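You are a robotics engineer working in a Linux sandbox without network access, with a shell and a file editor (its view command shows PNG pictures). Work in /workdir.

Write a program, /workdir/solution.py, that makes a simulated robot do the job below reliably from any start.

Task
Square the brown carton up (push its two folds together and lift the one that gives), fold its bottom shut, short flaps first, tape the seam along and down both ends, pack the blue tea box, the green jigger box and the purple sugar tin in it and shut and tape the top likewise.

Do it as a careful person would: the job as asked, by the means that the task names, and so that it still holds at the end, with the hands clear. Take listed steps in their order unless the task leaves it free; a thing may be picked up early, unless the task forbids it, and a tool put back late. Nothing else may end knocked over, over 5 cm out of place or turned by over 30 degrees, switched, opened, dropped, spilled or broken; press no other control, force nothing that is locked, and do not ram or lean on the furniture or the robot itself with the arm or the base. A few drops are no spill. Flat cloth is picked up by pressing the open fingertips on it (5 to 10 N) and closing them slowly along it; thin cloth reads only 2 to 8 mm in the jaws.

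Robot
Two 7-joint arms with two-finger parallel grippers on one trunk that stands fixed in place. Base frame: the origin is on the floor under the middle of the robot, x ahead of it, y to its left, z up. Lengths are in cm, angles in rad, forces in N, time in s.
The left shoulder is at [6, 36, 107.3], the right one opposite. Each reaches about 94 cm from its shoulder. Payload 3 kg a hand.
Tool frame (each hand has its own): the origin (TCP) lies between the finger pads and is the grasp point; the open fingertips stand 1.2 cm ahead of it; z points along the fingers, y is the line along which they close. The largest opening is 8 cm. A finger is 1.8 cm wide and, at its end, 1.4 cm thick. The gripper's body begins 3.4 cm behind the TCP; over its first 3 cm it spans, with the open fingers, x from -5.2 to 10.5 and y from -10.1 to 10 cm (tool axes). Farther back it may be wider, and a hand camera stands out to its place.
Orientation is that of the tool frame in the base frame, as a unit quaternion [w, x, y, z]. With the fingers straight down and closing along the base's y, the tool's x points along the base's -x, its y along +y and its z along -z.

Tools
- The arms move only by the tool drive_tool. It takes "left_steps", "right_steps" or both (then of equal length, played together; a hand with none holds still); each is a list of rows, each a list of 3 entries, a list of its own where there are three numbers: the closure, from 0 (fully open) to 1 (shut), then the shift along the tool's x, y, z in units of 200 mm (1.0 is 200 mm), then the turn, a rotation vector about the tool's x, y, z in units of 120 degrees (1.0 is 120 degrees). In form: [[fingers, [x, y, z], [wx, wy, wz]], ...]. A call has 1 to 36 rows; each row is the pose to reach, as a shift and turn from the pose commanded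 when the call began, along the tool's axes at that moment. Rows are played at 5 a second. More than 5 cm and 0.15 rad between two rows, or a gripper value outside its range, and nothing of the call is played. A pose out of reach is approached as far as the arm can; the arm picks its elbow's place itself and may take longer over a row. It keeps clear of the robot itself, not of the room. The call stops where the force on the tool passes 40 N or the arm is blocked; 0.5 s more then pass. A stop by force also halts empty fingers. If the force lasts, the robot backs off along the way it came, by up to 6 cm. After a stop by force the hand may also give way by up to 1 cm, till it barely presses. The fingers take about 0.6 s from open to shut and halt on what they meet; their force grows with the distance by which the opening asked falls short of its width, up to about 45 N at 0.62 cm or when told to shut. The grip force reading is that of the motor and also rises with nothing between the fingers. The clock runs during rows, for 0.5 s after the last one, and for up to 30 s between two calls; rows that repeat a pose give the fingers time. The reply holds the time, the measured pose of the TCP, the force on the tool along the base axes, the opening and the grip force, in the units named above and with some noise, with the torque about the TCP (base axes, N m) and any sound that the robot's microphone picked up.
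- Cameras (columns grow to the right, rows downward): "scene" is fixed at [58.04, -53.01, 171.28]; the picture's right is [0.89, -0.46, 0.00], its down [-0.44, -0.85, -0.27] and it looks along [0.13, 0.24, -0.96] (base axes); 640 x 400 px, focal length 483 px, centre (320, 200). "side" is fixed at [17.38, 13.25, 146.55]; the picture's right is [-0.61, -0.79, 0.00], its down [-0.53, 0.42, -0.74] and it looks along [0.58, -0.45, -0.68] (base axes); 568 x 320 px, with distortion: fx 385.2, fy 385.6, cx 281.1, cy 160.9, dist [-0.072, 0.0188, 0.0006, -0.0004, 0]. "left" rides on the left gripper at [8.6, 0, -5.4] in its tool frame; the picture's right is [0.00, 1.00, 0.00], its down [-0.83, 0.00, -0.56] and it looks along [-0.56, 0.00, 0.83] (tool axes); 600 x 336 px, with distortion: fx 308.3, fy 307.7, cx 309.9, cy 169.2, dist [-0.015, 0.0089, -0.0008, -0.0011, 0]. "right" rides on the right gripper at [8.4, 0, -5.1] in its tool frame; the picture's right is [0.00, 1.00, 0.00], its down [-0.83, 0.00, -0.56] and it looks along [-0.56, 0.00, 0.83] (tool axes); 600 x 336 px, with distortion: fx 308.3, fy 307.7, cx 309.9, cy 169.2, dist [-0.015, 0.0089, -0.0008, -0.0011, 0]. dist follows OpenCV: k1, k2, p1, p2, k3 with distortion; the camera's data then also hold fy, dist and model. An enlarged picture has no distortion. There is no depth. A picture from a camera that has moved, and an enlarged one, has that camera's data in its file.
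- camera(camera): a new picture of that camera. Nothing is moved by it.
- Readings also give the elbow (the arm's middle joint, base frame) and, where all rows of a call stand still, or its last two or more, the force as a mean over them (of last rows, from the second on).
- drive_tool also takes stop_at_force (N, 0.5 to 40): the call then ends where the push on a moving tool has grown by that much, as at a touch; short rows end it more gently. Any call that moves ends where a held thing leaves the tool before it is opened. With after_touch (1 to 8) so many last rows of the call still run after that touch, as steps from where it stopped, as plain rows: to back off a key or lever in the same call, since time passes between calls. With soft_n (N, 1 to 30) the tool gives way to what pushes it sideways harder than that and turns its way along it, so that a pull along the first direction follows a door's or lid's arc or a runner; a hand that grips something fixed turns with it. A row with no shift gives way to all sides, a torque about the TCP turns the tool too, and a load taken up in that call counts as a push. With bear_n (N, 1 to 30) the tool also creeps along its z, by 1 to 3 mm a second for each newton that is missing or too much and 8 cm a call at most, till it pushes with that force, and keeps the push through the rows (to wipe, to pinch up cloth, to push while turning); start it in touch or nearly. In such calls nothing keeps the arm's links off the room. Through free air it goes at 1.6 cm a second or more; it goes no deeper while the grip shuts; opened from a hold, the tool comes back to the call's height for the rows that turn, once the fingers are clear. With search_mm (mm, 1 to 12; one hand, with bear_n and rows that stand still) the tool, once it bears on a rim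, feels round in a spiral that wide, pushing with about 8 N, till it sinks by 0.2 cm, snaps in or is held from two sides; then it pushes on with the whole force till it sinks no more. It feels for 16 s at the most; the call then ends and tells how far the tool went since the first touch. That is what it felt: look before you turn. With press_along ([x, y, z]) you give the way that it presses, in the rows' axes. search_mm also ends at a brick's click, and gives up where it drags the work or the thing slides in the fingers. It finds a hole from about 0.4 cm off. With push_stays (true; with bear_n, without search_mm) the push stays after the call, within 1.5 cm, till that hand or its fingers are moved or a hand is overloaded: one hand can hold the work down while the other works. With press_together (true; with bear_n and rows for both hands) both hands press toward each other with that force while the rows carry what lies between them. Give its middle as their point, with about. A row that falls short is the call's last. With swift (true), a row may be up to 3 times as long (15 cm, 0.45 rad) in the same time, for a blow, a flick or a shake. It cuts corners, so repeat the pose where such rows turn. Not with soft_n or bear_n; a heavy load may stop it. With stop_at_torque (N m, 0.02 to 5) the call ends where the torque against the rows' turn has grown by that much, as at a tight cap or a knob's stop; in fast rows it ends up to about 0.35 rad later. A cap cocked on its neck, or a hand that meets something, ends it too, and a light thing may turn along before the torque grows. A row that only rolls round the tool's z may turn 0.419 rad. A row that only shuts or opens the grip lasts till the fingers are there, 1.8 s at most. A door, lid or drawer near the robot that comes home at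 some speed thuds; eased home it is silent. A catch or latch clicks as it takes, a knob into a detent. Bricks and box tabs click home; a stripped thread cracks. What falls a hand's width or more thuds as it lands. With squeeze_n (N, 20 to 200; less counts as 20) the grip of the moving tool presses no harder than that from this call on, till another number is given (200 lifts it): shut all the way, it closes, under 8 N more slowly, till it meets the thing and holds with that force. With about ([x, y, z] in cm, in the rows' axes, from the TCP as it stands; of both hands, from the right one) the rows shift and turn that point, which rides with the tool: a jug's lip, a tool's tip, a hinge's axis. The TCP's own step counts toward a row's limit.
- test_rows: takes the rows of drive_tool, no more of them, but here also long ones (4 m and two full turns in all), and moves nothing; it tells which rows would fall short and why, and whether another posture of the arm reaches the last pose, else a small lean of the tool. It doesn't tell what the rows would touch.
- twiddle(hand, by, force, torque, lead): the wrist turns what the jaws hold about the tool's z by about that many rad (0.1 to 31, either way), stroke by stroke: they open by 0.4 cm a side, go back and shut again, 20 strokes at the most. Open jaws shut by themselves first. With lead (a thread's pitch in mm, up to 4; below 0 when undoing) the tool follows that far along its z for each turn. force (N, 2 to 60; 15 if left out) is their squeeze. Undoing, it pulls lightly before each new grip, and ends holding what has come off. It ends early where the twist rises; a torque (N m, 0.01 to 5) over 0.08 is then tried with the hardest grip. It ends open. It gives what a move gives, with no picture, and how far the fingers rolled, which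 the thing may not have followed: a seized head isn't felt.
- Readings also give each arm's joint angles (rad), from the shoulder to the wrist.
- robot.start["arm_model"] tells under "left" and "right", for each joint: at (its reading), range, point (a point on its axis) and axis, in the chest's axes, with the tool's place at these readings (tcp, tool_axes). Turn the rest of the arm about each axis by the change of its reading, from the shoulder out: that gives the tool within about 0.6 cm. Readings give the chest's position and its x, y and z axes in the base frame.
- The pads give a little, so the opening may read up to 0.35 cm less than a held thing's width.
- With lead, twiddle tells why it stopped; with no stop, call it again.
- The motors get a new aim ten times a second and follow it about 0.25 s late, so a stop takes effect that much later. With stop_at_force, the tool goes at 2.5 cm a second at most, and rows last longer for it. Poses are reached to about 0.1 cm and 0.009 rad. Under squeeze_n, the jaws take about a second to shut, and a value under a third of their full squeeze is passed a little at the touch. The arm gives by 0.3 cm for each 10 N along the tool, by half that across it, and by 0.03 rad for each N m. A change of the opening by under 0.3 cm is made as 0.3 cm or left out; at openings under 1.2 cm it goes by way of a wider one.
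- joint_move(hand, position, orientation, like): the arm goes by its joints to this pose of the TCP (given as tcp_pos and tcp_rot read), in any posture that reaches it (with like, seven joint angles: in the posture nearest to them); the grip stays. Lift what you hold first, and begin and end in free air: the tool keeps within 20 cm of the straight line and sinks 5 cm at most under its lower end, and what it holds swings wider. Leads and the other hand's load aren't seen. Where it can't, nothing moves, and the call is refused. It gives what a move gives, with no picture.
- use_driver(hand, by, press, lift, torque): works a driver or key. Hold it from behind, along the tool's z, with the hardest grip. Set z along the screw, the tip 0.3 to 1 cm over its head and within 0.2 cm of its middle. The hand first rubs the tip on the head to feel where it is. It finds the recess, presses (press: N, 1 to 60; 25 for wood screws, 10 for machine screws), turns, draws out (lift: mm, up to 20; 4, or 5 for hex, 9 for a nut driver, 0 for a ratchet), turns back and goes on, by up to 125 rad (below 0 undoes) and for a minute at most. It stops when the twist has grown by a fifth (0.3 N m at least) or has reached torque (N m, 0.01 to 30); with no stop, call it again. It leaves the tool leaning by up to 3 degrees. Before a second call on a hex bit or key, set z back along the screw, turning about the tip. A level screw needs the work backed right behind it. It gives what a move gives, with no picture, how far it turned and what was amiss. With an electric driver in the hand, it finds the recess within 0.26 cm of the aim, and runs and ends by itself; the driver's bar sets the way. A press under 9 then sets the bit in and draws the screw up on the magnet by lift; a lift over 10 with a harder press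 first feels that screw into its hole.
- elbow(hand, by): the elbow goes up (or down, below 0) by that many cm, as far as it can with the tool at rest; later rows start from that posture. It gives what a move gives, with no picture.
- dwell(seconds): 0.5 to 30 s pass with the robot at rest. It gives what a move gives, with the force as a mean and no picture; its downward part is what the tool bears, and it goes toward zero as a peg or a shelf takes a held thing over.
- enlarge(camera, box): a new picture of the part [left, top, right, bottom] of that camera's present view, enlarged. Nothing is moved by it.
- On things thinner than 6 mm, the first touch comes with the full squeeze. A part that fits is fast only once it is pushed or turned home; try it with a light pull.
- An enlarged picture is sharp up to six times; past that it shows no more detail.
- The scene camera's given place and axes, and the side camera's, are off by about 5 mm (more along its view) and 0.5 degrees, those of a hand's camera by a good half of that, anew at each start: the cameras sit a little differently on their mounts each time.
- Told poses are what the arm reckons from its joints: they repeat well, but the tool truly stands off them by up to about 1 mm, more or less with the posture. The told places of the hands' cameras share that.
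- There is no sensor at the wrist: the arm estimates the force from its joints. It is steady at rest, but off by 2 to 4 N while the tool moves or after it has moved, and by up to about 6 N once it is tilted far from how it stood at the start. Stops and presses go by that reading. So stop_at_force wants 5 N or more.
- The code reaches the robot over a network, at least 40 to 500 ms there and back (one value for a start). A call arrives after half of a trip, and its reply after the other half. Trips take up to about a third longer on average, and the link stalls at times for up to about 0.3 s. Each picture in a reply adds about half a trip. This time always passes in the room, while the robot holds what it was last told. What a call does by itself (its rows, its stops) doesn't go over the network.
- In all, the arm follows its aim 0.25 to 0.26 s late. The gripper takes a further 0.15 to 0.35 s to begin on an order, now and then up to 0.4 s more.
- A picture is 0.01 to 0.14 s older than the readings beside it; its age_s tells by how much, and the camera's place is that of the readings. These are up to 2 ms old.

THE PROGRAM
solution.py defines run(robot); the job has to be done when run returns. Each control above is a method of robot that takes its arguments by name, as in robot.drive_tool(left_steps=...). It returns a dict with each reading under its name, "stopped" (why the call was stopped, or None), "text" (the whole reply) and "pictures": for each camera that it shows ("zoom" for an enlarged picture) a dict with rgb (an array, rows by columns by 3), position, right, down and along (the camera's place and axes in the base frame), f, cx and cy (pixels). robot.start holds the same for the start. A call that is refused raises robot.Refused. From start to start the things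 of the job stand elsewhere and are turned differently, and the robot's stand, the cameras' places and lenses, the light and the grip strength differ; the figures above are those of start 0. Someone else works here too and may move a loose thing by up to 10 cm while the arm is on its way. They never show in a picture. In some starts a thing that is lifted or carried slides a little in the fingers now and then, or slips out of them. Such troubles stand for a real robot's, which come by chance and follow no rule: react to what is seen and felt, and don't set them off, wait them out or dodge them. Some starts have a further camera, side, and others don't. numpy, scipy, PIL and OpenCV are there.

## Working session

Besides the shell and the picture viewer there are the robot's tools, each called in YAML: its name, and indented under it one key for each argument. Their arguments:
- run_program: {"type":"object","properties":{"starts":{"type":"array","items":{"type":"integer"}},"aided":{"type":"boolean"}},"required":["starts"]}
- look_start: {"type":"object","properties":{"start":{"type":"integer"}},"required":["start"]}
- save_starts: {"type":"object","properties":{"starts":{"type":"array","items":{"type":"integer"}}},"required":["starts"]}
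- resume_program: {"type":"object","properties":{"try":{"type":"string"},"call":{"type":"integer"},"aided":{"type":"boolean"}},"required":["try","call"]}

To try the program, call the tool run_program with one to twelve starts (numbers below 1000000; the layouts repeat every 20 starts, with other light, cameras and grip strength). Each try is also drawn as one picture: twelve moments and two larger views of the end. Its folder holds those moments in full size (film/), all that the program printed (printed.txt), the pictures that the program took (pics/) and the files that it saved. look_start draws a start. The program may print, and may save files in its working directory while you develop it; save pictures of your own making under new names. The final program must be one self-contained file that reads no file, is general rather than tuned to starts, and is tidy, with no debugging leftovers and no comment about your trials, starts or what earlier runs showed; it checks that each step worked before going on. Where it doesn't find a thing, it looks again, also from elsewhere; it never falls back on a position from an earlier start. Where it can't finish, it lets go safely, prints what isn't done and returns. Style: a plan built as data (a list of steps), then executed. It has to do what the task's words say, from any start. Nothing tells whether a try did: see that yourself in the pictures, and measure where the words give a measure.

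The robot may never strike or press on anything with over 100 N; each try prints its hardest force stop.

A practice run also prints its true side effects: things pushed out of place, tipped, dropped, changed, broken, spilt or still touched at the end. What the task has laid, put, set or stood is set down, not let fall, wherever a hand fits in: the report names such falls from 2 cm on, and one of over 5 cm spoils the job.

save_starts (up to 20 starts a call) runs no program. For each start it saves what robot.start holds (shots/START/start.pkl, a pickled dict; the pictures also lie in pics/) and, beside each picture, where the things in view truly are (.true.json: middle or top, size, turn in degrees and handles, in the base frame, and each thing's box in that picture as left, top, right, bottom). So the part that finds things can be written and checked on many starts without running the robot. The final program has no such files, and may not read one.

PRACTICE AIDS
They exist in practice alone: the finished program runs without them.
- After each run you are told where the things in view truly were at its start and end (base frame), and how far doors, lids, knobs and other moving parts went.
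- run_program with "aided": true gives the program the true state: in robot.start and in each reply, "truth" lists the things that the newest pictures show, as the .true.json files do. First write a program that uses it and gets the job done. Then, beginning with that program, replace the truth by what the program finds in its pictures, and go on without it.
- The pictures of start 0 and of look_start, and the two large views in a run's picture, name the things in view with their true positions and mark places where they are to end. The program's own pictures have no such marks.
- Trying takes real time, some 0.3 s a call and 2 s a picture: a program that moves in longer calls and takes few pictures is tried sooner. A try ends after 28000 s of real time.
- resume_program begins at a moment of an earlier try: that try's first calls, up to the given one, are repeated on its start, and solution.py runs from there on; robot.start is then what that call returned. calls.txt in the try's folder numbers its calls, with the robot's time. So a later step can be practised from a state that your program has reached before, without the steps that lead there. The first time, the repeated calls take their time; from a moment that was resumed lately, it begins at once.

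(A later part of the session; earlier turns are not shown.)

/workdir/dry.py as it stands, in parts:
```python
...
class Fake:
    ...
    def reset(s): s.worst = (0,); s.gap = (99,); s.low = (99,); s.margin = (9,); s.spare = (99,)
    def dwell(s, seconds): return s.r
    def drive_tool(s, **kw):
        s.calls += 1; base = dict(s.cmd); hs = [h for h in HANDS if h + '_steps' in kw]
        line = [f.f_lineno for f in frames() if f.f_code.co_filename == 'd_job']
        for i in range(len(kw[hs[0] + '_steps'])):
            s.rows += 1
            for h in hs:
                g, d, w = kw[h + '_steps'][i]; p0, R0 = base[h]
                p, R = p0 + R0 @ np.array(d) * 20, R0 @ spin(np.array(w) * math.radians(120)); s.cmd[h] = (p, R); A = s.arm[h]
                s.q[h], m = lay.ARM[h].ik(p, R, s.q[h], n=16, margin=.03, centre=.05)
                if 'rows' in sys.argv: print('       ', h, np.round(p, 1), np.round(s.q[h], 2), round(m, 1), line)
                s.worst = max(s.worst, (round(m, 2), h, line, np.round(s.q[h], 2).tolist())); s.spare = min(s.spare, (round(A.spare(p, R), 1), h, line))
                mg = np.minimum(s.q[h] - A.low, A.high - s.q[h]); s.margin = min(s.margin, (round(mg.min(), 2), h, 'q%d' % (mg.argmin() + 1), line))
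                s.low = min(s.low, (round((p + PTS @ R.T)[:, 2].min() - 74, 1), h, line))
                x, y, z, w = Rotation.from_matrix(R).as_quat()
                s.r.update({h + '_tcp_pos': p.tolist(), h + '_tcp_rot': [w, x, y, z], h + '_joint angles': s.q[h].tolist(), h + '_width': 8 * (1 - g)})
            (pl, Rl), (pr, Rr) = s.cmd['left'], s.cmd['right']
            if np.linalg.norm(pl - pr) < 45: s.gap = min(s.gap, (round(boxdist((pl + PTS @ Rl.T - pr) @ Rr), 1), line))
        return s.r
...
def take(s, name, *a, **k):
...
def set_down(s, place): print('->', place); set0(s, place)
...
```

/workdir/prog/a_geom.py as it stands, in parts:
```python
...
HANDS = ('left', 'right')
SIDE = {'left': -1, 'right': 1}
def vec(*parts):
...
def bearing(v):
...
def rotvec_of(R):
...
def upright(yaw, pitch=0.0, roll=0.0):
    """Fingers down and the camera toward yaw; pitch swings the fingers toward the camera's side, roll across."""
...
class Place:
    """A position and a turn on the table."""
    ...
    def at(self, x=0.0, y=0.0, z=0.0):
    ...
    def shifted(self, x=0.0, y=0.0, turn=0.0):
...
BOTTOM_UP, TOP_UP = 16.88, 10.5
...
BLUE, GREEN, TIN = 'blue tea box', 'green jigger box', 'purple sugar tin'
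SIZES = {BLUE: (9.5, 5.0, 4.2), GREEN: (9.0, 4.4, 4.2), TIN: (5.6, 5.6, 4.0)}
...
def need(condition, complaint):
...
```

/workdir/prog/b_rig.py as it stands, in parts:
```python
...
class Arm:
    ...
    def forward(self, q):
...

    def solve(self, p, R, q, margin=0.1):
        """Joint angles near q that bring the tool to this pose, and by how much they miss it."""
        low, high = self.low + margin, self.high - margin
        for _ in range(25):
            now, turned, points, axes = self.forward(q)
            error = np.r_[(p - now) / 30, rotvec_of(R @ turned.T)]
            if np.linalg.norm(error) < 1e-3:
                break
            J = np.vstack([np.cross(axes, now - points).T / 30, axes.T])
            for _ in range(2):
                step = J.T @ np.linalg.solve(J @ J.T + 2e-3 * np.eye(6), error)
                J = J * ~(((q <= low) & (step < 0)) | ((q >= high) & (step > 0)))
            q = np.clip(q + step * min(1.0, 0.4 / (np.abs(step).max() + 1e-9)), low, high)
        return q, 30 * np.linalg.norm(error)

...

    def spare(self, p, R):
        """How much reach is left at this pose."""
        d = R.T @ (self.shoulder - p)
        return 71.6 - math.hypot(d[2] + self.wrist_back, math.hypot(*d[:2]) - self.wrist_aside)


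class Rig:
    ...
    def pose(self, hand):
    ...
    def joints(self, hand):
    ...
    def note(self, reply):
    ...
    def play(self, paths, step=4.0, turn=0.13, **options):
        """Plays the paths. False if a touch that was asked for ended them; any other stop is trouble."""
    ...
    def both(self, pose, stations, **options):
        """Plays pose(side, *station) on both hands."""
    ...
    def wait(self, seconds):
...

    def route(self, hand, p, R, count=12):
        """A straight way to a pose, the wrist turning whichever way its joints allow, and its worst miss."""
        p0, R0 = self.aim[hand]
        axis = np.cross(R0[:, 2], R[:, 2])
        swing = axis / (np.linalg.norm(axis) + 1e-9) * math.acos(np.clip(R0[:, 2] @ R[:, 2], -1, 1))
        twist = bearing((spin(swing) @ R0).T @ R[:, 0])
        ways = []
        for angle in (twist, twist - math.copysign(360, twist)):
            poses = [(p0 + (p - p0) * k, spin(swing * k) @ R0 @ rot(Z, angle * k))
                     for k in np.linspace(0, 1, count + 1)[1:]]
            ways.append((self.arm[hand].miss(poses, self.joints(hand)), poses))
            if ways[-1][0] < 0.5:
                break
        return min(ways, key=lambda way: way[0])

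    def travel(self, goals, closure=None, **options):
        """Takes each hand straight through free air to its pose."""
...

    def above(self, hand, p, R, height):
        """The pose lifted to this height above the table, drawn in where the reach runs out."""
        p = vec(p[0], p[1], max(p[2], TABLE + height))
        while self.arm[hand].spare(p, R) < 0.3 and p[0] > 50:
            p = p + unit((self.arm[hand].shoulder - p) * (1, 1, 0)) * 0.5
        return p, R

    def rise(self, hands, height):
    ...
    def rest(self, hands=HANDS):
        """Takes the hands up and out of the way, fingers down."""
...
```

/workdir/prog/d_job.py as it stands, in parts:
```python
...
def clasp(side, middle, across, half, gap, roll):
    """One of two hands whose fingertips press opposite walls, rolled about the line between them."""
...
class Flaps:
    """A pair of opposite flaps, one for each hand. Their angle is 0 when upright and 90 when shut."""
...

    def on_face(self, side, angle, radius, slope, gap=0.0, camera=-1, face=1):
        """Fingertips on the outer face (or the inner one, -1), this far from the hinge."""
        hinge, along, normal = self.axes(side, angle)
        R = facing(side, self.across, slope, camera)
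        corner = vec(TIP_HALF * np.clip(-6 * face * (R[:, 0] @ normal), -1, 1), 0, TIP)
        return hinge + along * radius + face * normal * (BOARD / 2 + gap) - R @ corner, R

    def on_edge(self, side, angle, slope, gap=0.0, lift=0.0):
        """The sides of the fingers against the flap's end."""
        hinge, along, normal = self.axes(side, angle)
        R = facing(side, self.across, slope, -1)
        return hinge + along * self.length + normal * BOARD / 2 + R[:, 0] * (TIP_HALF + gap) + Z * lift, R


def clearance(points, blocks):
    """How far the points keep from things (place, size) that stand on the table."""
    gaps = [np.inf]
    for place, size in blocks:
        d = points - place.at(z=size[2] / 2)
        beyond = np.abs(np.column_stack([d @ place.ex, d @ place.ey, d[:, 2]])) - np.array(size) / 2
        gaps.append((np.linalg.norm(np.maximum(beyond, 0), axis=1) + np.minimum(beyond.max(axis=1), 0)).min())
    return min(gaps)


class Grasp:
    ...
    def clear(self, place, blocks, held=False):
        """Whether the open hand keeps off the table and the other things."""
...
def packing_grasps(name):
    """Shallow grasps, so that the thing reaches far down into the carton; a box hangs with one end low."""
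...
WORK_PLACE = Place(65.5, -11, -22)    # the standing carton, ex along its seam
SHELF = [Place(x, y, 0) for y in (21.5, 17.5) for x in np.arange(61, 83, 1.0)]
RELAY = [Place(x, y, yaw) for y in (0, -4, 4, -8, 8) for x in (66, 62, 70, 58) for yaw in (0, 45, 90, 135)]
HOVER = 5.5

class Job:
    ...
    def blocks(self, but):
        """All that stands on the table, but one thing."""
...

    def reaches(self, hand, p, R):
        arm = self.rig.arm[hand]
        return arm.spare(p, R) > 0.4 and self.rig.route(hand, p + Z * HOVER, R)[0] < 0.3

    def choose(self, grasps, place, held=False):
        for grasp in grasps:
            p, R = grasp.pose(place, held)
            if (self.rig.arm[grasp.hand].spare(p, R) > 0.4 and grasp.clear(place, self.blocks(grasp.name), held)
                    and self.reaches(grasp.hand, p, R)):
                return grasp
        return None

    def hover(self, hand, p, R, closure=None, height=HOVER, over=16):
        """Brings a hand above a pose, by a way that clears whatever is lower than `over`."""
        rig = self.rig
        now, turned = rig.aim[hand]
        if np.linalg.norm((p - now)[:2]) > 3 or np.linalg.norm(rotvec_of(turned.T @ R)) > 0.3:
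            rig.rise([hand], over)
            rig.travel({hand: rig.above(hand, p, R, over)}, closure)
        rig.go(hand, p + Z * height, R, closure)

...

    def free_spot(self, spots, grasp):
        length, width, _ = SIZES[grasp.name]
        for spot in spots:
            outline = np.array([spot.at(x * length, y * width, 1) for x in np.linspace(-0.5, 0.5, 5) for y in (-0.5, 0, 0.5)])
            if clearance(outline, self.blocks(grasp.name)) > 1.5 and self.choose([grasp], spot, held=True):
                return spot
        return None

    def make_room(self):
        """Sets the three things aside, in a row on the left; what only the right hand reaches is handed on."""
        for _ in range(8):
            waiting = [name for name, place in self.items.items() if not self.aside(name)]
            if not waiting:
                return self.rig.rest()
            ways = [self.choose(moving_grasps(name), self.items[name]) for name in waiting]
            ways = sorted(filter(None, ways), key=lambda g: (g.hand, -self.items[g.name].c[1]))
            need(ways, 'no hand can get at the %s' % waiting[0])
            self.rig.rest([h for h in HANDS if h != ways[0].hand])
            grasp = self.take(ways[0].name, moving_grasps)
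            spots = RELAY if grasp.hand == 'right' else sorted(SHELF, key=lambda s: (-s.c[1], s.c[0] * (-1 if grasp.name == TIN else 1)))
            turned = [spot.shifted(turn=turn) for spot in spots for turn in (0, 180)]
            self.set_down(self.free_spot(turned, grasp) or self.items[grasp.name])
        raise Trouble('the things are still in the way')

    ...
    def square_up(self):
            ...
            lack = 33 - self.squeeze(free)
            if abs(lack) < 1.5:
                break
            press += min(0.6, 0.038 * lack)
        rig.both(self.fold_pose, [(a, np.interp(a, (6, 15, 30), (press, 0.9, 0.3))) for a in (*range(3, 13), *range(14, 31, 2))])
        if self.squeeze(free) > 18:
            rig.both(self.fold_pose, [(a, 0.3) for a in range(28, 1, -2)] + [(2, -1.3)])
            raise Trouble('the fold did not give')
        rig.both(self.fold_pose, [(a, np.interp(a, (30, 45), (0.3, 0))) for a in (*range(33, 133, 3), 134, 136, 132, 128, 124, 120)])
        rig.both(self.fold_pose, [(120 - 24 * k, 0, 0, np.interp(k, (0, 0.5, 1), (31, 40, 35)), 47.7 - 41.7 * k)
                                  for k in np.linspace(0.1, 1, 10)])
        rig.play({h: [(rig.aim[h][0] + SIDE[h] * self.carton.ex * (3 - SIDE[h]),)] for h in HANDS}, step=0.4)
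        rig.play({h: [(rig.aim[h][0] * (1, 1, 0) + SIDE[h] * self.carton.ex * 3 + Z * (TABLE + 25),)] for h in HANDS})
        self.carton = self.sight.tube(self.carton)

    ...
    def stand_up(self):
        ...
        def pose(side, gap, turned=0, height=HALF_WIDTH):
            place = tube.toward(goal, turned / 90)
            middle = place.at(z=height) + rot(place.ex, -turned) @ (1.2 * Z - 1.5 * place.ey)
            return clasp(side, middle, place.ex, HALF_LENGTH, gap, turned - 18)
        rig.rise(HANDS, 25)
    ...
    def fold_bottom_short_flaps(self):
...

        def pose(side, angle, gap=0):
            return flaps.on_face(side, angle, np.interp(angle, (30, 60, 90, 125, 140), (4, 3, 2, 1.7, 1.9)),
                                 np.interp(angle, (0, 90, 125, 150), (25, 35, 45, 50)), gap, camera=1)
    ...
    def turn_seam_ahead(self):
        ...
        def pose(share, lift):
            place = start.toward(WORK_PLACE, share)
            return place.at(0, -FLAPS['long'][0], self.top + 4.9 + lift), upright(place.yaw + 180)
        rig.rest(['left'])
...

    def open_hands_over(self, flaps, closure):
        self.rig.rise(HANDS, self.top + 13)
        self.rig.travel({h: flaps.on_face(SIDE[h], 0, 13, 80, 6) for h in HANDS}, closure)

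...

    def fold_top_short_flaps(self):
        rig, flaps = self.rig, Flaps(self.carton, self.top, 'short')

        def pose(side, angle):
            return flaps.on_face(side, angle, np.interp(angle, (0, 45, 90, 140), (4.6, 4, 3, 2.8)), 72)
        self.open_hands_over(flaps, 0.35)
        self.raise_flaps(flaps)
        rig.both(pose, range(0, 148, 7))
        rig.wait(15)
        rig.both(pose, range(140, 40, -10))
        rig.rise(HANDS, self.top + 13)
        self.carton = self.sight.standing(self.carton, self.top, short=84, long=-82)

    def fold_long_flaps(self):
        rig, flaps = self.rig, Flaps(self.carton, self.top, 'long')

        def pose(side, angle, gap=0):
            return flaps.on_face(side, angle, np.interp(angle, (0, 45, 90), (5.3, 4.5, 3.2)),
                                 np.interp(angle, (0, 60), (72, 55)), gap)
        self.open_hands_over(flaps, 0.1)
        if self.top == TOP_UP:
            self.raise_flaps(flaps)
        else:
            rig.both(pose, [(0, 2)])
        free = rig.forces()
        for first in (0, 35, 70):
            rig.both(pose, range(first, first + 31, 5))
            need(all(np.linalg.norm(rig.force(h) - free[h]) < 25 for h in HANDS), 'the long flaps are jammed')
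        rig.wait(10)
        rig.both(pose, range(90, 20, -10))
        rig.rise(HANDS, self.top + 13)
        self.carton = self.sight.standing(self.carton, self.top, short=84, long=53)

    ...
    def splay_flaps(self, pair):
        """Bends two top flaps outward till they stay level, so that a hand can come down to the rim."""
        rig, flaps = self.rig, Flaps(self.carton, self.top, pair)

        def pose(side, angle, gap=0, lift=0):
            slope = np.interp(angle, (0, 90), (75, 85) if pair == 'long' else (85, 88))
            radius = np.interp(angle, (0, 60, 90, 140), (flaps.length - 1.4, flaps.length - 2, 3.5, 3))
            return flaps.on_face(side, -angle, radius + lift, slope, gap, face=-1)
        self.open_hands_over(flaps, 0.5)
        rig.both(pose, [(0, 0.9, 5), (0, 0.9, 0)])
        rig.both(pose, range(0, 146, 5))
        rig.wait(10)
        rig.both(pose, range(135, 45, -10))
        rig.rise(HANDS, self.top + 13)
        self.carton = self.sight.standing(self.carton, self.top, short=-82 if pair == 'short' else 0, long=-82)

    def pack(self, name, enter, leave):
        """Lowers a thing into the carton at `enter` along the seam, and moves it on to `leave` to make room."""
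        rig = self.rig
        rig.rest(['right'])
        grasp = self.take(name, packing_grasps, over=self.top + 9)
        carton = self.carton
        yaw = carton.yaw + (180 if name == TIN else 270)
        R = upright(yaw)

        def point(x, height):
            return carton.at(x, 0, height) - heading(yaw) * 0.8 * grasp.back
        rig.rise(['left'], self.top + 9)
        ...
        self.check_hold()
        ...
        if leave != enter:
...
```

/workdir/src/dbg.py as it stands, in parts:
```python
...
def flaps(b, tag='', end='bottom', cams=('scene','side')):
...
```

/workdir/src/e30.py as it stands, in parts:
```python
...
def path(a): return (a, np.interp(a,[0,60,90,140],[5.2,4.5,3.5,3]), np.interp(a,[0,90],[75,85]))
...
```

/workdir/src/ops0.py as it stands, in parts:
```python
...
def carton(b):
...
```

View /workdir/runs/050_start7/film.png

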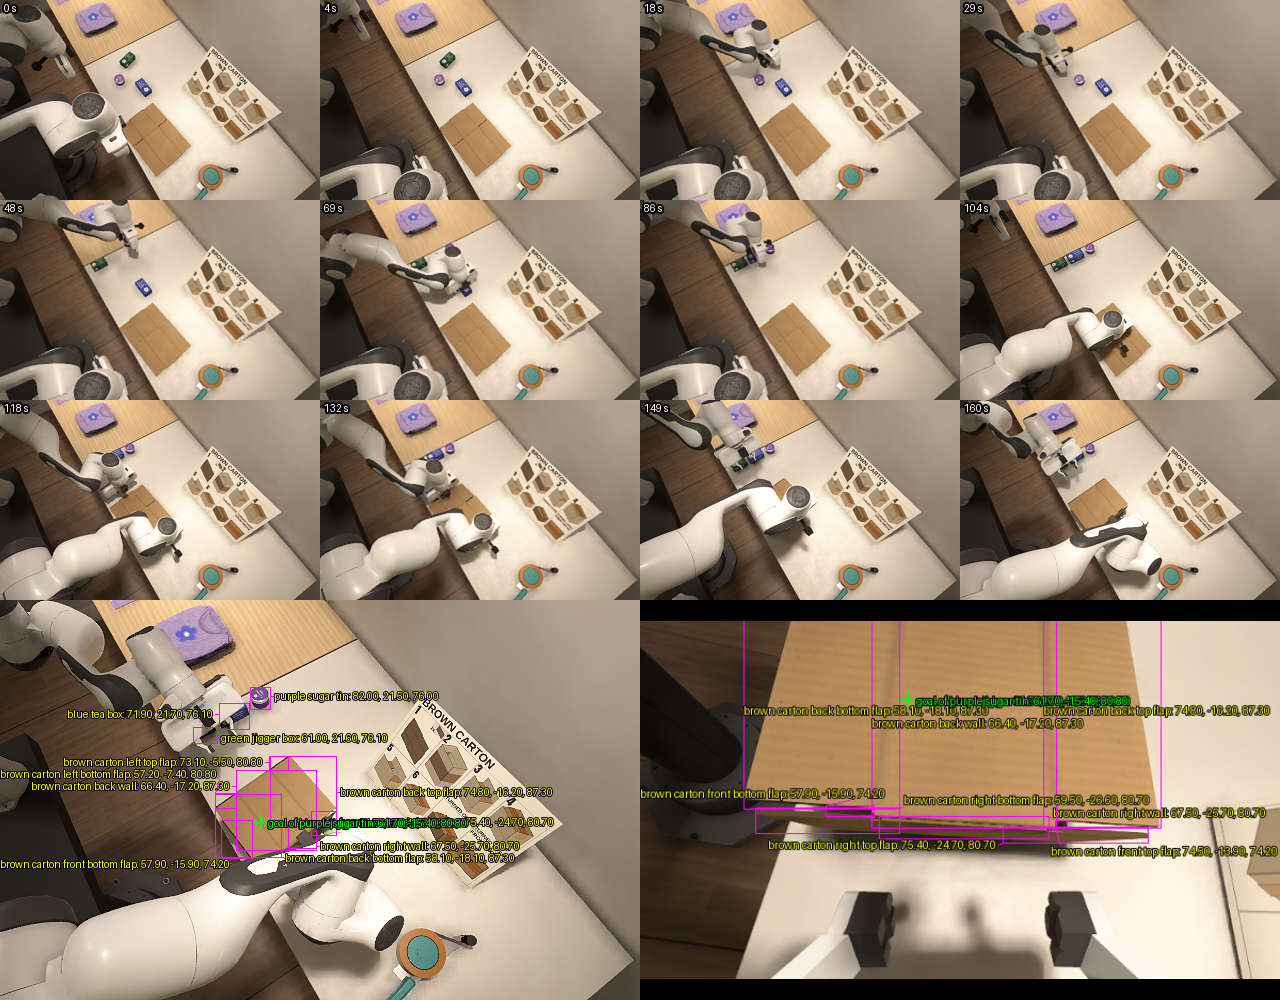

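```bash
cd /workdir && python3 - <<'EOF'
s = open('dry.py').read()
s = s.replace('''    def dwell(s, seconds): return s.r
''', '''    def dwell(s, seconds): return s.r
    def elbow(s, hand, by):
        A = s.arm[hand]; q = s.q[hand]; p, R = s.cmd[hand]; z0 = A.forward(q)[2][3][2]; s.calls += 1
        for _ in range(80):
            now, _, P, ax = A.forward(q); n = np.linalg.svd(np.vstack([np.cross(ax, now - P).T / 30, ax.T]))[2][-1]
            c = [A.solve(p, R, q + d * .04 * n, .03) for d in (1, -1)]; c = [(A.forward(k)[2][3][2] * np.sign(by), k) for k, m in c if m < .1]
            if not c: break
            z, k = max(c, key=lambda a: a[0])
            if z < P[3][2] * np.sign(by) + .005 or abs(P[3][2] - z0) > abs(by): break
            q = k
        s.q[hand] = q; s.r[hand + '_joint angles'] = q.tolist(); s.r[hand + '_elbow'] = A.forward(q)[2][3].tolist(); return s.r
''')
s = s.replace("s.q[h], m = lay.ARM[h].ik(p, R, s.q[h], n=16, margin=.03, centre=.05)", "s.q[h], m = A.solve(p, R, s.q[h], .03)")
s = s.replace("h + '_width': 8 * (1 - g)})", "h + '_width': 8 * (1 - g), h + '_elbow': A.forward(s.q[h])[2][3].tolist()})")
open('dry.py','w').write(s)
EOF
cat > /tmp/sw.py <<'EOF'
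import sys; sys.argv=['x']; sys.path.insert(0,'/workdir')
exec(open('/workdir/dry.py').read())
r = Fake(7)
def scan(h, tag, p, R):
    A = r.arm[h]; sols = []
    rng = np.random.default_rng(0)
    for i in range(150):
        q0 = rng.uniform(A.low, A.high); q0[:4] = [rng.uniform(-1,1), rng.uniform(0,1.2), rng.uniform(-1.3,1.3), 1.6]
        q, m = A.solve(p, R, q0, .02); q, m = A.solve(p, R, q, .02)
        if m < .1 and abs(q[2]) < 1.5 and q[1] > 0: sols.append(q)
    sols.sort(key=lambda q: q[2]); print(tag, h); last = {}
    for q in sols:
        key = (round(q[2] / .35), q[5] > 0)
        if key in last: continue
        last[key] = 1; print('   ', np.round(q, 2), 'margin %.2f' % np.minimum(q - A.low, A.high - q).min(), 'elbow', np.round(A.forward(q)[2][3]))
t = Place(66,-15,-85); W = WORK_PLACE
for h in HANDS:
    s = SIDE[h]
    scan(h, 'stand0', *clasp(s, t.at(z=8), t.ex, 9.85, 0, -18))
    if h == 'left': scan(h, 'short', *Flaps(Place(65.5,-11,-85), 16.88, 'short').on_face(s, 140, 2, 48, camera=1))
    scan(h, 'roll0', *clasp(s, W.at(z=6), -W.ey, 6.85, 0, 0))
    scan(h, 'roll180', *clasp(s, W.at(z=11), -W.ey, 6.85, 0, -180))
EOF
python3 /tmp/sw.py
```

```text
stand0 left
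    [ 1.31  1.35 -1.06  1.84  2.71  1.71  0.66] margin 0.15 elbow [ 21.   7. 110.]
    [ 1.15  1.14 -0.87  1.82  2.49  1.59  0.5 ] margin 0.38 elbow [ 24.  10. 116.]
    [ 0.85  0.92 -0.52  1.78  2.21  1.38  0.33] margin 0.65 elbow [ 29.  17. 121.]
    [ 0.52  0.84 -0.13  1.76  2.01  1.18  0.23] margin 0.85 elbow [ 32.  23. 122.]
    [0.25 0.85 0.18 1.74 1.87 1.01 0.17] margin 0.88 elbow [ 34.  27. 122.]
    [-0.05  0.94  0.54  1.73  1.68  0.81  0.13] margin 0.79 elbow [ 36.  33. 120.]
    [-0.33  1.16  0.92  1.74  1.37  0.52  0.14] margin 0.56 elbow [ 37.  40. 115.]
    [-0.61  1.69  1.27  1.86  0.16  0.13  0.85] margin 0.04 elbow [ 36.  47. 101.]
short left
    [ 1.5   1.36 -1.44  1.82  2.11  1.57  1.3 ] margin 0.36 elbow [ 16.   6. 113.]
    [ 1.39  1.02 -1.17  1.79  1.83  1.29  1.2 ] margin 0.71 elbow [ 19.   9. 121.]
    [ 1.1   0.71 -0.72  1.78  1.52  0.96  1.17] margin 0.90 elbow [ 22.  16. 127.]
    [ 0.86  0.61 -0.43  1.79  1.37  0.82  1.19] margin 0.89 elbow [ 24.  20. 129.]
    [ 0.63  0.57 -0.14  1.8   1.22  0.7   1.23] margin 0.85 elbow [ 26.  23. 129.]
    [0.36 0.57 0.18 1.82 1.05 0.59 1.29] margin 0.79 elbow [ 28.  26. 129.]
    [0.05 0.63 0.53 1.85 0.78 0.46 1.43] margin 0.65 elbow [ 30.  31. 129.]
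    [-0.3   0.83  0.91  1.9   0.13  0.33  1.84] margin 0.23 elbow [ 33.  38. 125.]
    [-0.63  1.54  1.41  1.8  -1.26  0.73 -3.63] margin 0.02 elbow [ 36.  48. 107.]
roll0 left
    [ 0.87  1.6  -1.15  1.13  2.49  2.02  0.99] margin 0.13 elbow [ 32.  17. 103.]
    [ 0.76  1.43 -0.86  1.11  2.14  1.89  0.89] margin 0.30 elbow [ 34.  19. 107.]
    [ 0.57  1.29 -0.49  1.09  1.78  1.71  0.83] margin 0.44 elbow [ 35.  22. 109.]
    [ 0.37  1.23 -0.13  1.08  1.46  1.54  0.83] margin 0.50 elbow [ 37.  25. 110.]
    [0.19 1.23 0.18 1.1  1.19 1.4  0.85] margin 0.50 elbow [ 38.  28. 110.]
    [-0.04  1.31  0.58  1.12  0.81  1.23  0.94] margin 0.42 elbow [ 38.  33. 109.]
    [-0.25  1.51  0.99  1.16  0.32  1.1   1.12] margin 0.22 elbow [ 39.  37. 105.]
    [-0.35  1.7   1.24  1.16 -0.07  1.07  1.29] margin 0.02 elbow [ 38.  39. 100.]
roll180 left
    [ 0.98  1.71 -1.4   1.25  2.8   2.16 -1.98] margin 0.02 elbow [ 30.  15. 102.]
    [ 0.84  1.38 -0.99  1.21  2.22  1.97 -2.2 ] margin 0.35 elbow [ 32.  17. 109.]
    [ 0.75  1.28 -0.8   1.2   2.02  1.88 -2.25] margin 0.45 elbow [ 33.  18. 111.]
    [ 0.59  1.17 -0.5   1.18  1.74  1.72 -2.29] margin 0.56 elbow [ 35.  21. 113.]
    [ 0.4   1.1  -0.17  1.18  1.47  1.56 -2.29] margin 0.62 elbow [ 36.  25. 114.]
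    [ 0.18  1.11  0.19  1.19  1.19  1.4  -2.26] margin 0.62 elbow [ 37.  29. 114.]
    [-0.04  1.17  0.54  1.21  0.89  1.25 -2.19] margin 0.55 elbow [ 38.  33. 113.]
    [-0.23  1.33  0.88  1.24  0.51  1.12 -2.05] margin 0.40 elbow [ 39.  37. 110.]
    [-0.4   1.63  1.27  1.26 -0.06  1.05 -1.79] margin 0.10 elbow [ 38.  41. 103.]
stand0 right
    [ 0.78  1.58 -1.26  1.76  2.51  2.39  0.51] margin 0.15 elbow [ 34. -19. 104.]
    [ 0.71  1.41 -1.14  1.74  2.26  2.28  0.39] margin 0.31 elbow [ 35. -21. 109.]
    [ 0.48  1.1  -0.8   1.7   1.84  1.98  0.25] margin 0.63 elbow [ 36. -27. 117.]
    [ 0.26  0.96 -0.52  1.69  1.62  1.79  0.22] margin 0.77 elbow [ 36. -32. 120.]
    [-0.02  0.88 -0.17  1.7   1.41  1.59  0.23] margin 0.85 elbow [ 35. -38. 121.]
    [-0.31  0.88  0.18  1.71  1.21  1.4   0.27] margin 0.85 elbow [ 35. -44. 121.]
    [-0.6   0.96  0.53  1.73  0.96  1.21  0.35] margin 0.77 elbow [ 33. -49. 120.]
    [-0.9   1.18  0.89  1.77  0.57  1.    0.55] margin 0.55 elbow [ 30. -57. 115.]
    [-1.19  1.69  1.24  1.79 -0.24  0.91  1.04] margin 0.03 elbow [ 25. -62. 101.]
roll0 right
    [ 1.12  1.27 -1.05  2.21  2.61  1.94  0.79] margin 0.25 elbow [ 26. -11. 113.]
    [ 0.9   1.   -0.87  2.18  2.34  1.75  0.59] margin 0.52 elbow [ 29. -17. 120.]
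    [ 0.53  0.77 -0.51  2.14  2.09  1.5   0.43] margin 0.77 elbow [ 31. -26. 125.]
    [ 0.19  0.69 -0.17  2.12  1.95  1.31  0.36] margin 0.91 elbow [ 32. -32. 126.]
    [-0.15  0.7   0.19  2.11  1.83  1.12  0.3 ] margin 0.93 elbow [ 32. -38. 126.]
    [-0.49  0.79  0.54  2.1   1.69  0.92  0.27] margin 0.94 elbow [ 32. -45. 125.]
    [-0.81  1.01  0.88  2.1   1.47  0.63  0.27] margin 0.72 elbow [ 31. -53. 120.]
    [-0.88  1.62  0.96  1.58 -2.56 -0.56 -2.41] margin 0.02 elbow [ 31. -56. 101.]
roll180 right
    [ 1.3   1.47 -1.22  2.3   2.84  2.06 -2.08] margin 0.02 elbow [ 22.  -8. 108.]
    [ 0.85  0.79 -0.84  2.22  2.18  1.63 -2.57] margin 0.68 elbow [ 28. -20. 126.]
    [ 0.54  0.63 -0.52  2.2   2.03  1.43 -2.66] margin 0.83 elbow [ 29. -27. 129.]
    [ 0.14  0.56 -0.11  2.19  1.9   1.24 -2.73] margin 0.85 elbow [ 30. -34. 130.]
    [-0.13  0.56  0.18  2.18  1.82  1.12 -2.76] margin 0.86 elbow [ 30. -38. 130.]
    [-0.49  0.64  0.55  2.17  1.71  0.94 -2.8 ] margin 0.85 elbow [ 30. -44. 128.]
    [-0.89  1.46  0.93  1.71 -2.36 -0.56  0.65] margin 0.02 elbow [ 31. -57. 106.]
    [-0.9   0.94  1.    2.17  1.45  0.58 -2.8 ] margin 0.79 elbow [ 29. -54. 122.]
    [-1.21  1.56  1.23  2.3   0.19  0.08 -2.  ] margin 0.17 elbow [ 24. -63. 105.]
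```

```bash
cd /workdir && python3 - <<'EOF'
s = open('prog/b_rig.py').read()
old = s[s.index('    def solve(self'):s.index('    def spare(self')]
new = '''    def solve(self, p, R, q, margin=0.1, free=(1, 1, 1, 1, 1, 1, 1)):
        """Joint angles near q that bring the tool to this pose, and by how much they miss it."""
        low, high = self.low + margin, self.high - margin
        for _ in range(30):
            now, turned, points, axes = self.forward(q)
            error = np.r_[(p - now) / 30, rotvec_of(R @ turned.T)]
            if np.linalg.norm(error) < 1e-3:
                break
            J = np.vstack([np.cross(axes, now - points).T / 30, axes.T]) * free
            for _ in range(2):
                step = J.T @ np.linalg.solve(J @ J.T + 2e-3 * np.eye(6), error)
                J = J * ~(((q <= low) & (step < 0)) | ((q >= high) & (step > 0)))
            q = np.clip(q + step * min(1.0, 0.4 / (np.abs(step).max() + 1e-9)), low, high)
        return q, 30 * np.linalg.norm(error)

    def posture(self, p, R):
        """Joint angles for this pose with the elbow up, or None."""
        toward = bearing(p - R[:, 2] * self.wrist_back - self.shoulder) - bearing(self.tcp - self.shoulder)
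        swing = self.zero[0] + self.zero[2] + self.axes[0][2] * math.radians(toward)
        for roll in (0.0, -2.6, 1.5):
            q, miss = self.solve(p, R, vec(swing, 0.6, 0, 1.6, 0, 1.1, roll), 0.15, (1, 1, 0, 1, 1, 1, 1))
            if miss < 0.2:
                return q
        return None

'''
s = s.replace(old, new)
old = s[s.index('    def route(self'):s.index('    def above(self')]
new = '''    def route(self, hand, p, R, count=12):
        """A straight way to a pose, on which the wrist turns as its joints allow."""
        arm, start, q0 = self.arm[hand], self.aim[hand][0], self.joints(hand)
        q1 = arm.posture(p, R)
        need(q1 is not None, 'the %s arm does not reach there' % hand)
        return [(start + (p - start) * k, arm.forward(q0 + (q1 - q0) * k)[1])
                for k in np.linspace(0, 1, count + 1)[1:-1]] + [(p, R)]

    def travel(self, goals, closure=None):
        """Takes each hand through free air to its pose, and raises an elbow that has strayed."""
        self.play({h: [(*pose, closure) for pose in self.route(h, *goals[h])] for h in goals})
        for h in goals:
            if abs(self.joints(h)[2]) > 0.3:
                self.note(self.robot.elbow(hand=h, by=20))

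'''
s = s.replace(old, new)
open('prog/b_rig.py','w').write(s)
s = open('prog/d_job.py').read()
old = s[s.index('    def reaches(self'):s.index('    def hover(self')]
new = '''    def choose(self, grasps, place, held=False):
        for grasp in grasps:
            arm, (p, R) = self.rig.arm[grasp.hand], grasp.pose(place, held)
            if (arm.spare(p, R) > 0.5 and grasp.clear(place, self.blocks(grasp.name), held)
                    and arm.posture(p, R) is not None):
                return grasp
        return None

'''
s = s.replace(old, new)
s = s.replace('''for a in (*range(33, 133, 3), 134, 136, 132, 128, 124, 120)])
''', '''for a in (*range(33, 133, 3), 134, 136)])
        rig.wait(12)
        rig.both(self.fold_pose, (132, 128, 124, 120))
''')
open('prog/d_job.py','w').write(s)
EOF
python3 dry.py 7 v 2>&1 | sed 's/np.float64//g' | cut -c1-250
```

```text
START 7
  0 find the carton and the things: miss - gap ((20.7), [121]) low ((34.8), 'left', [121]) margin ((0.47), 'right', 'q4', [121]) spare (26.9, 'left', [121]) 0s
     take green jigger box (76.80, 15.20, 19.0 deg) left turn 0 skew 0 pitch 0 roll 0 back 0 -> (61.00, 21.50, 0.0 deg)
     take purple sugar tin (66.30, 5.70, 0.0 deg) left turn 0 skew 0 pitch 0 roll 0 back 0 -> (82.00, 21.50, 0.0 deg)
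     take blue tea box (75.60, -5.80, 95.0 deg) left turn 0 skew 0 pitch -20 roll 0 back 0 -> (75.60, -5.80, 95.0 deg)
     take blue tea box (75.60, -5.80, 95.0 deg) left turn 0 skew 0 pitch -20 roll 0 back 0 -> (75.60, -5.80, 95.0 deg)
     take blue tea box (75.60, -5.80, 95.0 deg) left turn 0 skew 0 pitch -20 roll 0 back 0 -> (75.60, -5.80, 95.0 deg)
     take blue tea box (75.60, -5.80, 95.0 deg) left turn 0 skew 0 pitch -20 roll 0 back 0 -> (75.60, -5.80, 95.0 deg)
     take blue tea box (75.60, -5.80, 95.0 deg) left turn 0 skew 0 pitch -20 roll 0 back 0 -> (75.60, -5.80, 95.0 deg)
     take blue tea box (75.60, -5.80, 95.0 deg) left turn 0 skew 0 pitch -20 roll 0 back 0 -> (75.60, -5.80, 95.0 deg)
  TROUBLE 1 set the things aside the things are still in the way
  calls 82 rows 321
```

```bash
cd /workdir && python3 - <<'EOF'
s = open('prog/d_job.py').read()
s = s.replace('''SHELF = [Place(x, y, 0) for y in (21.5, 17.5) for x in np.arange(61, 83, 1.0)]
RELAY = [Place(x, y, yaw) for y in (0, -4, 4, -8, 8) for x in (66, 62, 70, 58) for yaw in (0, 45, 90, 135)]
''', '''SHELF = [Place(x, y, yaw) for y in (21.5, 19) for xs in ((60, 71, 82), range(58, 85, 2))
         for yaw in (90, 270, 0, 180) for x in xs]
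RELAY = [Place(x, y, yaw) for y in (0, -4, 4, -8, 8) for x in (66, 62, 70, 58) for yaw in range(0, 360, 45)]
''')
s = s.replace('''            spots = RELAY if grasp.hand == 'right' else sorted(SHELF, key=lambda s: (-s.c[1], s.c[0] * (-1 if grasp.name == TIN else 1)))
            turned = [spot.shifted(turn=turn) for spot in spots for turn in (0, 180)]
            self.set_down(self.free_spot(turned, grasp) or self.items[grasp.name])
''', '''            self.set_down(self.free_spot(grasp) or self.items[grasp.name])
''')
old = s[s.index('    def free_spot(self'):s.index('    def make_room(self')]
new = '''    def free_spot(self, grasp):
        """Where the held thing can be set down: on the left for good, or by the right hand for the left one."""
        name = grasp.name
        length, width, _ = SIZES[name]
        for spot in SHELF if grasp.hand == 'left' else RELAY:
            spot = spot.shifted(turn=-grasp.turn)
            outline = np.array([spot.at(x * length, y * width, 1) for x in np.linspace(-0.5, 0.5, 5) for y in (-0.5, 0, 0.5)])
            if (clearance(outline, self.blocks(name)) > 3.5 and self.choose([grasp], spot, held=True)
                    and self.choose(packing_grasps(name), spot)):
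                return spot
        return None

'''
s = s.replace(old, new)
s = s.replace("yaw = carton.yaw + (180 if name == TIN else 270)", "yaw = carton.yaw + (180 if name == TIN else 90)")
open('prog/d_job.py','w').write(s)
EOF
python3 dry.py 7 v 2>&1 | sed 's/np.float64//g' | cut -c1-250
```

```text
START 7
  0 find the carton and the things: miss - gap ((20.7), [122]) low ((34.8), 'left', [122]) margin ((0.47), 'right', 'q4', [122]) spare (26.9, 'left', [122]) 0s
     take green jigger box (76.80, 15.20, 19.0 deg) left turn 0 skew 0 pitch 0 roll 0 back 0 -> (60.00, 21.50, 90.0 deg)
     take purple sugar tin (66.30, 5.70, 0.0 deg) left turn 0 skew 0 pitch 0 roll 0 back 0 -> (71.00, 21.50, 90.0 deg)
     take blue tea box (75.60, -5.80, 95.0 deg) left turn 0 skew 0 pitch -20 roll 0 back 0 -> (82.00, 21.50, 90.0 deg)
  1 set the things aside: miss - gap (99,) low ((2.3), 'left', [192, 220]) margin ((0.5), 'left', 'q4', [214]) spare (2.0, 'left', [170, 219]) 0s
  2 square the carton up: miss - gap ((7.8), [307]) low ((-1.3), 'left', [310]) margin ((0.48), 'right', 'q4', [242, 258, 284]) spare (8.6, 'left', [298]) 0s
  3 stand the carton bottom up: miss - gap ((19.5), [336]) low ((2.5), 'left', [322, 338]) margin ((0.15), 'right', 'q7', [339]) spare (11.1, 'right', [341]) 0s
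  4 fold the bottom's short flaps: miss - gap ((5.6), [356]) low ((15.2), 'left', [356]) margin ((0.73), 'left', 'q7', [356]) spare (16.4, 'right', [354]) 0s
  5 turn the seam ahead: miss - gap ((22.3), [371]) low ((24.9), 'left', [369]) margin ((0.17), 'right', 'q7', [371]) spare (16.0, 'right', [371]) 0s
  6 fold the bottom's long flaps: miss - gap ((0.8), [416]) low ((14.6), 'left', [416]) margin ((0.53), 'left', 'q4', [382, 409]) spare (5.1, 'left', [382, 409]) 0s
  7 take the tape gun: miss - gap ((6.5), [504]) low ((6.3), 'right', [514]) margin ((0.47), 'right', 'q4', [504]) spare (4.7, 'right', [514]) 0s
  8 tape the bottom: miss - gap ((1.4), [561]) low ((14.0), 'right', [540, 567]) margin ((0.22), 'right', 'q4', [540, 568]) spare (6.0, 'left', [532, 553]) 0s
  9 put the tape gun back: miss - gap ((23.3), [522]) low ((6.1), 'right', [524]) margin ((0.47), 'right', 'q4', [526]) spare (3.8, 'right', [526]) 0s
  10 turn the carton over: miss - gap ((17.5), [434]) low ((0.8), 'left', [435]) margin ((0.47), 'left', 'q2', [435]) spare (2.7, 'left', [432]) 0s
  11 bend the top's long flaps out: miss - gap ((0.0), [450]) low ((11.6), 'left', [451]) margin ((0.71), 'right', 'q4', [382, 449]) spare (6.0, 'left', [382, 449]) 0s
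  TROUBLE 12 bend the top's short flaps out the right arm does not reach there
  calls 145 rows 1292
```

```bash
cd /workdir && python3 - <<'EOF'
s = open('prog/d_job.py').read()
old = s[s.index('    def open_hands_over(self'):s.index('    def fold_top_short_flaps(self')]
new = '''    def come_down(self, pose, station, closure):
        """Brings both hands over the carton's flaps and then down to their first poses."""
        rig = self.rig
        rig.rise(HANDS, self.top + 11)
        rig.travel({h: rig.above(h, *pose(SIDE[h], *station), self.top + 11) for h in HANDS}, closure)
        rig.both(pose, [station], step=2.5)

    def raise_flaps(self, flaps, closure):
        """Pushes splayed flaps up by their ends; a push from below would lift the whole carton."""
        self.come_down(flaps.on_edge, (-80, 90, 1.5), closure)
        self.rig.both(flaps.on_edge, [(a, np.interp(a, (-50, -10), (90, 75))) for a in range(-80, -9, 5)])

'''
s = s.replace(old, new)
s = s.replace('''        self.open_hands_over(flaps, 0.35)
        self.raise_flaps(flaps)
''', '''        self.raise_flaps(flaps, 0.35)
''')
s = s.replace('''        self.open_hands_over(flaps, 0.1)
        if self.top == TOP_UP:
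            self.raise_flaps(flaps)
        else:
            rig.both(pose, [(0, 2)])
''', '''        if self.top == TOP_UP:
            self.raise_flaps(flaps, 0.1)
        else:
            self.come_down(pose, (0, 2), 0.1)
''')
s = s.replace('''        self.open_hands_over(flaps, 0.5)
        rig.both(pose, [(0, 0.9, 5), (0, 0.9, 0)])
''', '''        self.come_down(pose, (0, 0.8), 0.5)
''')
s = s.replace('''        def pose(side, angle, gap=0, lift=0):
            slope = np.interp(angle, (0, 90), (75, 85) if pair == 'long' else (85, 88))''', '''        def pose(side, angle, gap=0):
            slope = np.interp(angle, (0, 90), (74, 85) if pair == 'long' else (85, 88))''')
s = s.replace("radius + lift, slope", "radius, slope")
s = s.replace("def on_edge(self, side, angle, slope, gap=0.0, lift=0.0):", "def on_edge(self, side, angle, slope, gap=0.0):").replace(" + Z * lift, R\n\n\ndef clearance", ", R\n\n\ndef clearance")
s = s.replace("np.interp(angle, (0, 45, 90), (5.3, 4.5, 3.2)),\n                                 np.interp(angle, (0, 60), (72, 55))", "np.interp(angle, (0, 45, 90), (5.3, 4.5, 3.1)),\n                                 np.interp(angle, (0, 60), (72, 50))")
s = s.replace("turned - 18)", "turned - 25)")
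s = s.replace("self.top + 4.9 + lift), upright(place.yaw + 180)", "self.top + 4.9 + lift), upright(place.yaw)")
s = s.replace("rig.rise(HANDS, self.top + 13)", "rig.rise(HANDS, self.top + 11)")
open('prog/d_job.py','w').write(s)
EOF
python3 dry.py 7 v 2>&1 | sed 's/np.float64//g' | cut -c1-250 | tail -22
```

```text
  1 set the things aside: miss - gap (99,) low ((2.3), 'left', [192, 220]) margin ((0.5), 'left', 'q4', [214]) spare (2.0, 'left', [170, 219]) 0s
  2 square the carton up: miss - gap ((7.8), [307]) low ((-1.3), 'left', [310]) margin ((0.48), 'right', 'q4', [242, 258, 284]) spare (8.6, 'left', [298]) 0s
  3 stand the carton bottom up: miss - gap ((19.5), [336]) low ((1.8), 'left', [322, 338]) margin ((0.26), 'right', 'q7', [339]) spare (10.8, 'right', [341]) 0s
  4 fold the bottom's short flaps: miss - gap ((5.6), [356]) low ((15.2), 'left', [356]) margin ((0.73), 'left', 'q7', [356]) spare (16.4, 'right', [354]) 0s
  5 turn the seam ahead: miss - gap ((26.2), [371]) low ((24.9), 'left', [369]) margin ((0.5), 'left', 'q4', [369]) spare (16.0, 'right', [371]) 0s
  6 fold the bottom's long flaps: miss - gap ((2.5), [416]) low ((13.7), 'left', [416]) margin ((0.53), 'left', 'q4', [384, 413]) spare (6.0, 'left', [384, 413]) 0s
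  7 take the tape gun: miss - gap ((7.1), [503]) low ((6.3), 'right', [513]) margin ((0.47), 'right', 'q4', [503]) spare (4.7, 'right', [513]) 0s
  8 tape the bottom: miss - gap ((1.4), [560]) low ((14.0), 'right', [539, 566]) margin ((0.21), 'right', 'q4', [539, 567]) spare (6.4, 'left', [570]) 0s
  9 put the tape gun back: miss - gap ((23.3), [521]) low ((6.1), 'right', [523]) margin ((0.47), 'right', 'q4', [525]) spare (3.8, 'right', [525]) 0s
  10 turn the carton over: miss - gap ((17.5), [434]) low ((0.8), 'left', [435]) margin ((0.47), 'right', 'q4', [431]) spare (2.7, 'left', [432]) 0s
  11 bend the top's long flaps out: miss - gap ((0.3), [384, 449]) low ((11.6), 'left', [450]) margin ((0.71), 'right', 'q4', [384, 449]) spare (6.3, 'left', [384, 449]) 0s
  12 bend the top's short flaps out: miss - gap ((0.1), [384, 449]) low ((11.8), 'left', [450]) margin ((0.78), 'right', 'q2', [450]) spare (4.8, 'right', [450]) 0s
     take blue tea box (82.00, 21.50, 90.0 deg) left turn 0 skew 0 pitch 15 roll 0 back 2.3   13 pack the blue tea box: miss - gap ((8.9), [459]) low ((6.7), 'left', [170, 460]) margin ((0.47), 'right', 'q4', [459]) spare (0.6, 'left', [468]) 0s
     take green jigger box (60.00, 21.50, 90.0 deg) left turn 0 skew 0 pitch 15 roll 0 back 2.3   14 pack the green jigger box: miss - gap ((22.9), [468]) low ((6.7), 'left', [170, 460]) margin ((0.64), 'left', 'q2', [475]) spare (2.4, 'left', [475])
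     take purple sugar tin (71.00, 21.50, 90.0 deg) left turn 180 skew 0 pitch 0 roll 0 back 0.0   15 pack the purple sugar tin: miss - gap ((21.1), [468]) low ((7.5), 'left', [170, 460]) margin ((0.3), 'left', 'q7', [151, 162, 460]) spare (3.2, 'lef
  16 fold the top's short flaps: miss - gap ((2.6), [398]) low ((9.1), 'left', [398]) margin ((0.49), 'right', 'q4', [384, 389, 397]) spare (1.6, 'right', [384, 389, 397]) 0s
  17 fold the top's long flaps: miss - gap ((2.5), [416]) low ((7.3), 'left', [416]) margin ((0.74), 'left', 'q2', [416]) spare (4.8, 'right', [384, 389, 411]) 0s
  18 take the tape gun again: miss - gap ((5.4), [503]) low ((6.3), 'right', [513]) margin ((0.47), 'right', 'q4', [503]) spare (4.7, 'right', [513]) 0s
  19 tape the top: miss - gap ((1.4), [560]) low ((7.6), 'right', [539, 566]) margin ((0.25), 'right', 'q4', [539, 567]) spare (7.4, 'left', [531, 552]) 0s
  20 put the tape gun back again: miss - gap ((23.4), [521]) low ((6.1), 'right', [523]) margin ((0.47), 'right', 'q4', [525]) spare (3.8, 'right', [525]) 0s
  21 clear the hands: miss - gap (99,) low (99,) margin (9,) spare (99,) 0s
  calls 250 rows 2171
```

```bash
cd /workdir && python3 - <<'EOF'
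s = open('prog/d_job.py').read()
s = s.replace('''    def raise_flaps(self''', '''    def draw_back(self):
        """Takes both hands up over the flaps and apart."""
        rig = self.rig
        rig.rise(HANDS, self.top + 11)
        rig.play({h: [(rig.aim[h][0] - SIDE[h] * 9 * Y,)] for h in HANDS})

    def raise_flaps(self''')
s = s.replace('''        rig.rise(HANDS, self.top + 11)
        self.carton =''', '''        self.draw_back()
        self.carton =''')
s = s.replace("rig.rest(['right'])\n        grasp = self.take(name, packing", "rig.rest(['right'])\n        grasp = self.take(name, packing")
open('prog/d_job.py','w').write(s)
EOF
python3 dry.py 7 2>&1 | sed 's/np.float64//g' | cut -c1-200 | tail -22; ./build aided
```

```text
START 7
     take green jigger box (76.80, 15.20, 19.0 deg) left turn 0 skew 0 pitch 0 roll 0 back 0 -> (60.00, 21.50, 90.0 deg)
     take purple sugar tin (66.30, 5.70, 0.0 deg) left turn 0 skew 0 pitch 0 roll 0 back 0 -> (71.00, 21.50, 90.0 deg)
     take blue tea box (75.60, -5.80, 95.0 deg) left turn 0 skew 0 pitch -20 roll 0 back 0 -> (82.00, 21.50, 90.0 deg)
  2 square the carton up: miss - gap ((7.8), [307]) low ((-1.3), 'left', [310]) margin ((0.48), 'right', 'q4', [242, 258, 284]) spare (8.6, 'left', [298]) 0s
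  6 fold the bottom's long flaps: miss - gap ((2.5), [422]) low ((13.7), 'left', [422]) margin ((0.53), 'left', 'q4', [384, 419]) spare (6.0, 'left', [384, 419]) 0s
  8 tape the bottom: miss - gap ((1.4), [566]) low ((14.0), 'right', [545, 572]) margin ((0.21), 'right', 'q4', [545, 573]) spare (6.4, 'left', [576]) 0s
  10 turn the carton over: miss - gap ((17.5), [440]) low ((0.8), 'left', [441]) margin ((0.47), 'left', 'q2', [441]) spare (2.7, 'left', [438]) 0s
  11 bend the top's long flaps out: miss - gap ((0.3), [384, 455]) low ((11.6), 'left', [456]) margin ((0.71), 'right', 'q4', [384, 455]) spare (6.3, 'left', [384, 455]) 0s
     take blue tea box (82.00, 21.50, 90.0 deg) left turn 0 skew 0 pitch 15 roll 0 back 2.3      take green jigger box (60.00, 21.50, 90.0 deg) left turn 0 skew 0 pitch 15 roll 0 back 2.3      take pu
  17 fold the top's long flaps: miss - gap ((2.5), [422]) low ((7.3), 'left', [422]) margin ((0.73), 'left', 'q2', [422]) spare (6.4, 'right', [384, 395, 417]) 0s
  19 tape the top: miss - gap ((1.4), [566]) low ((7.6), 'right', [545, 572]) margin ((0.25), 'right', 'q4', [545, 573]) spare (7.5, 'left', [576]) 0s
  calls 255 rows 2184
```

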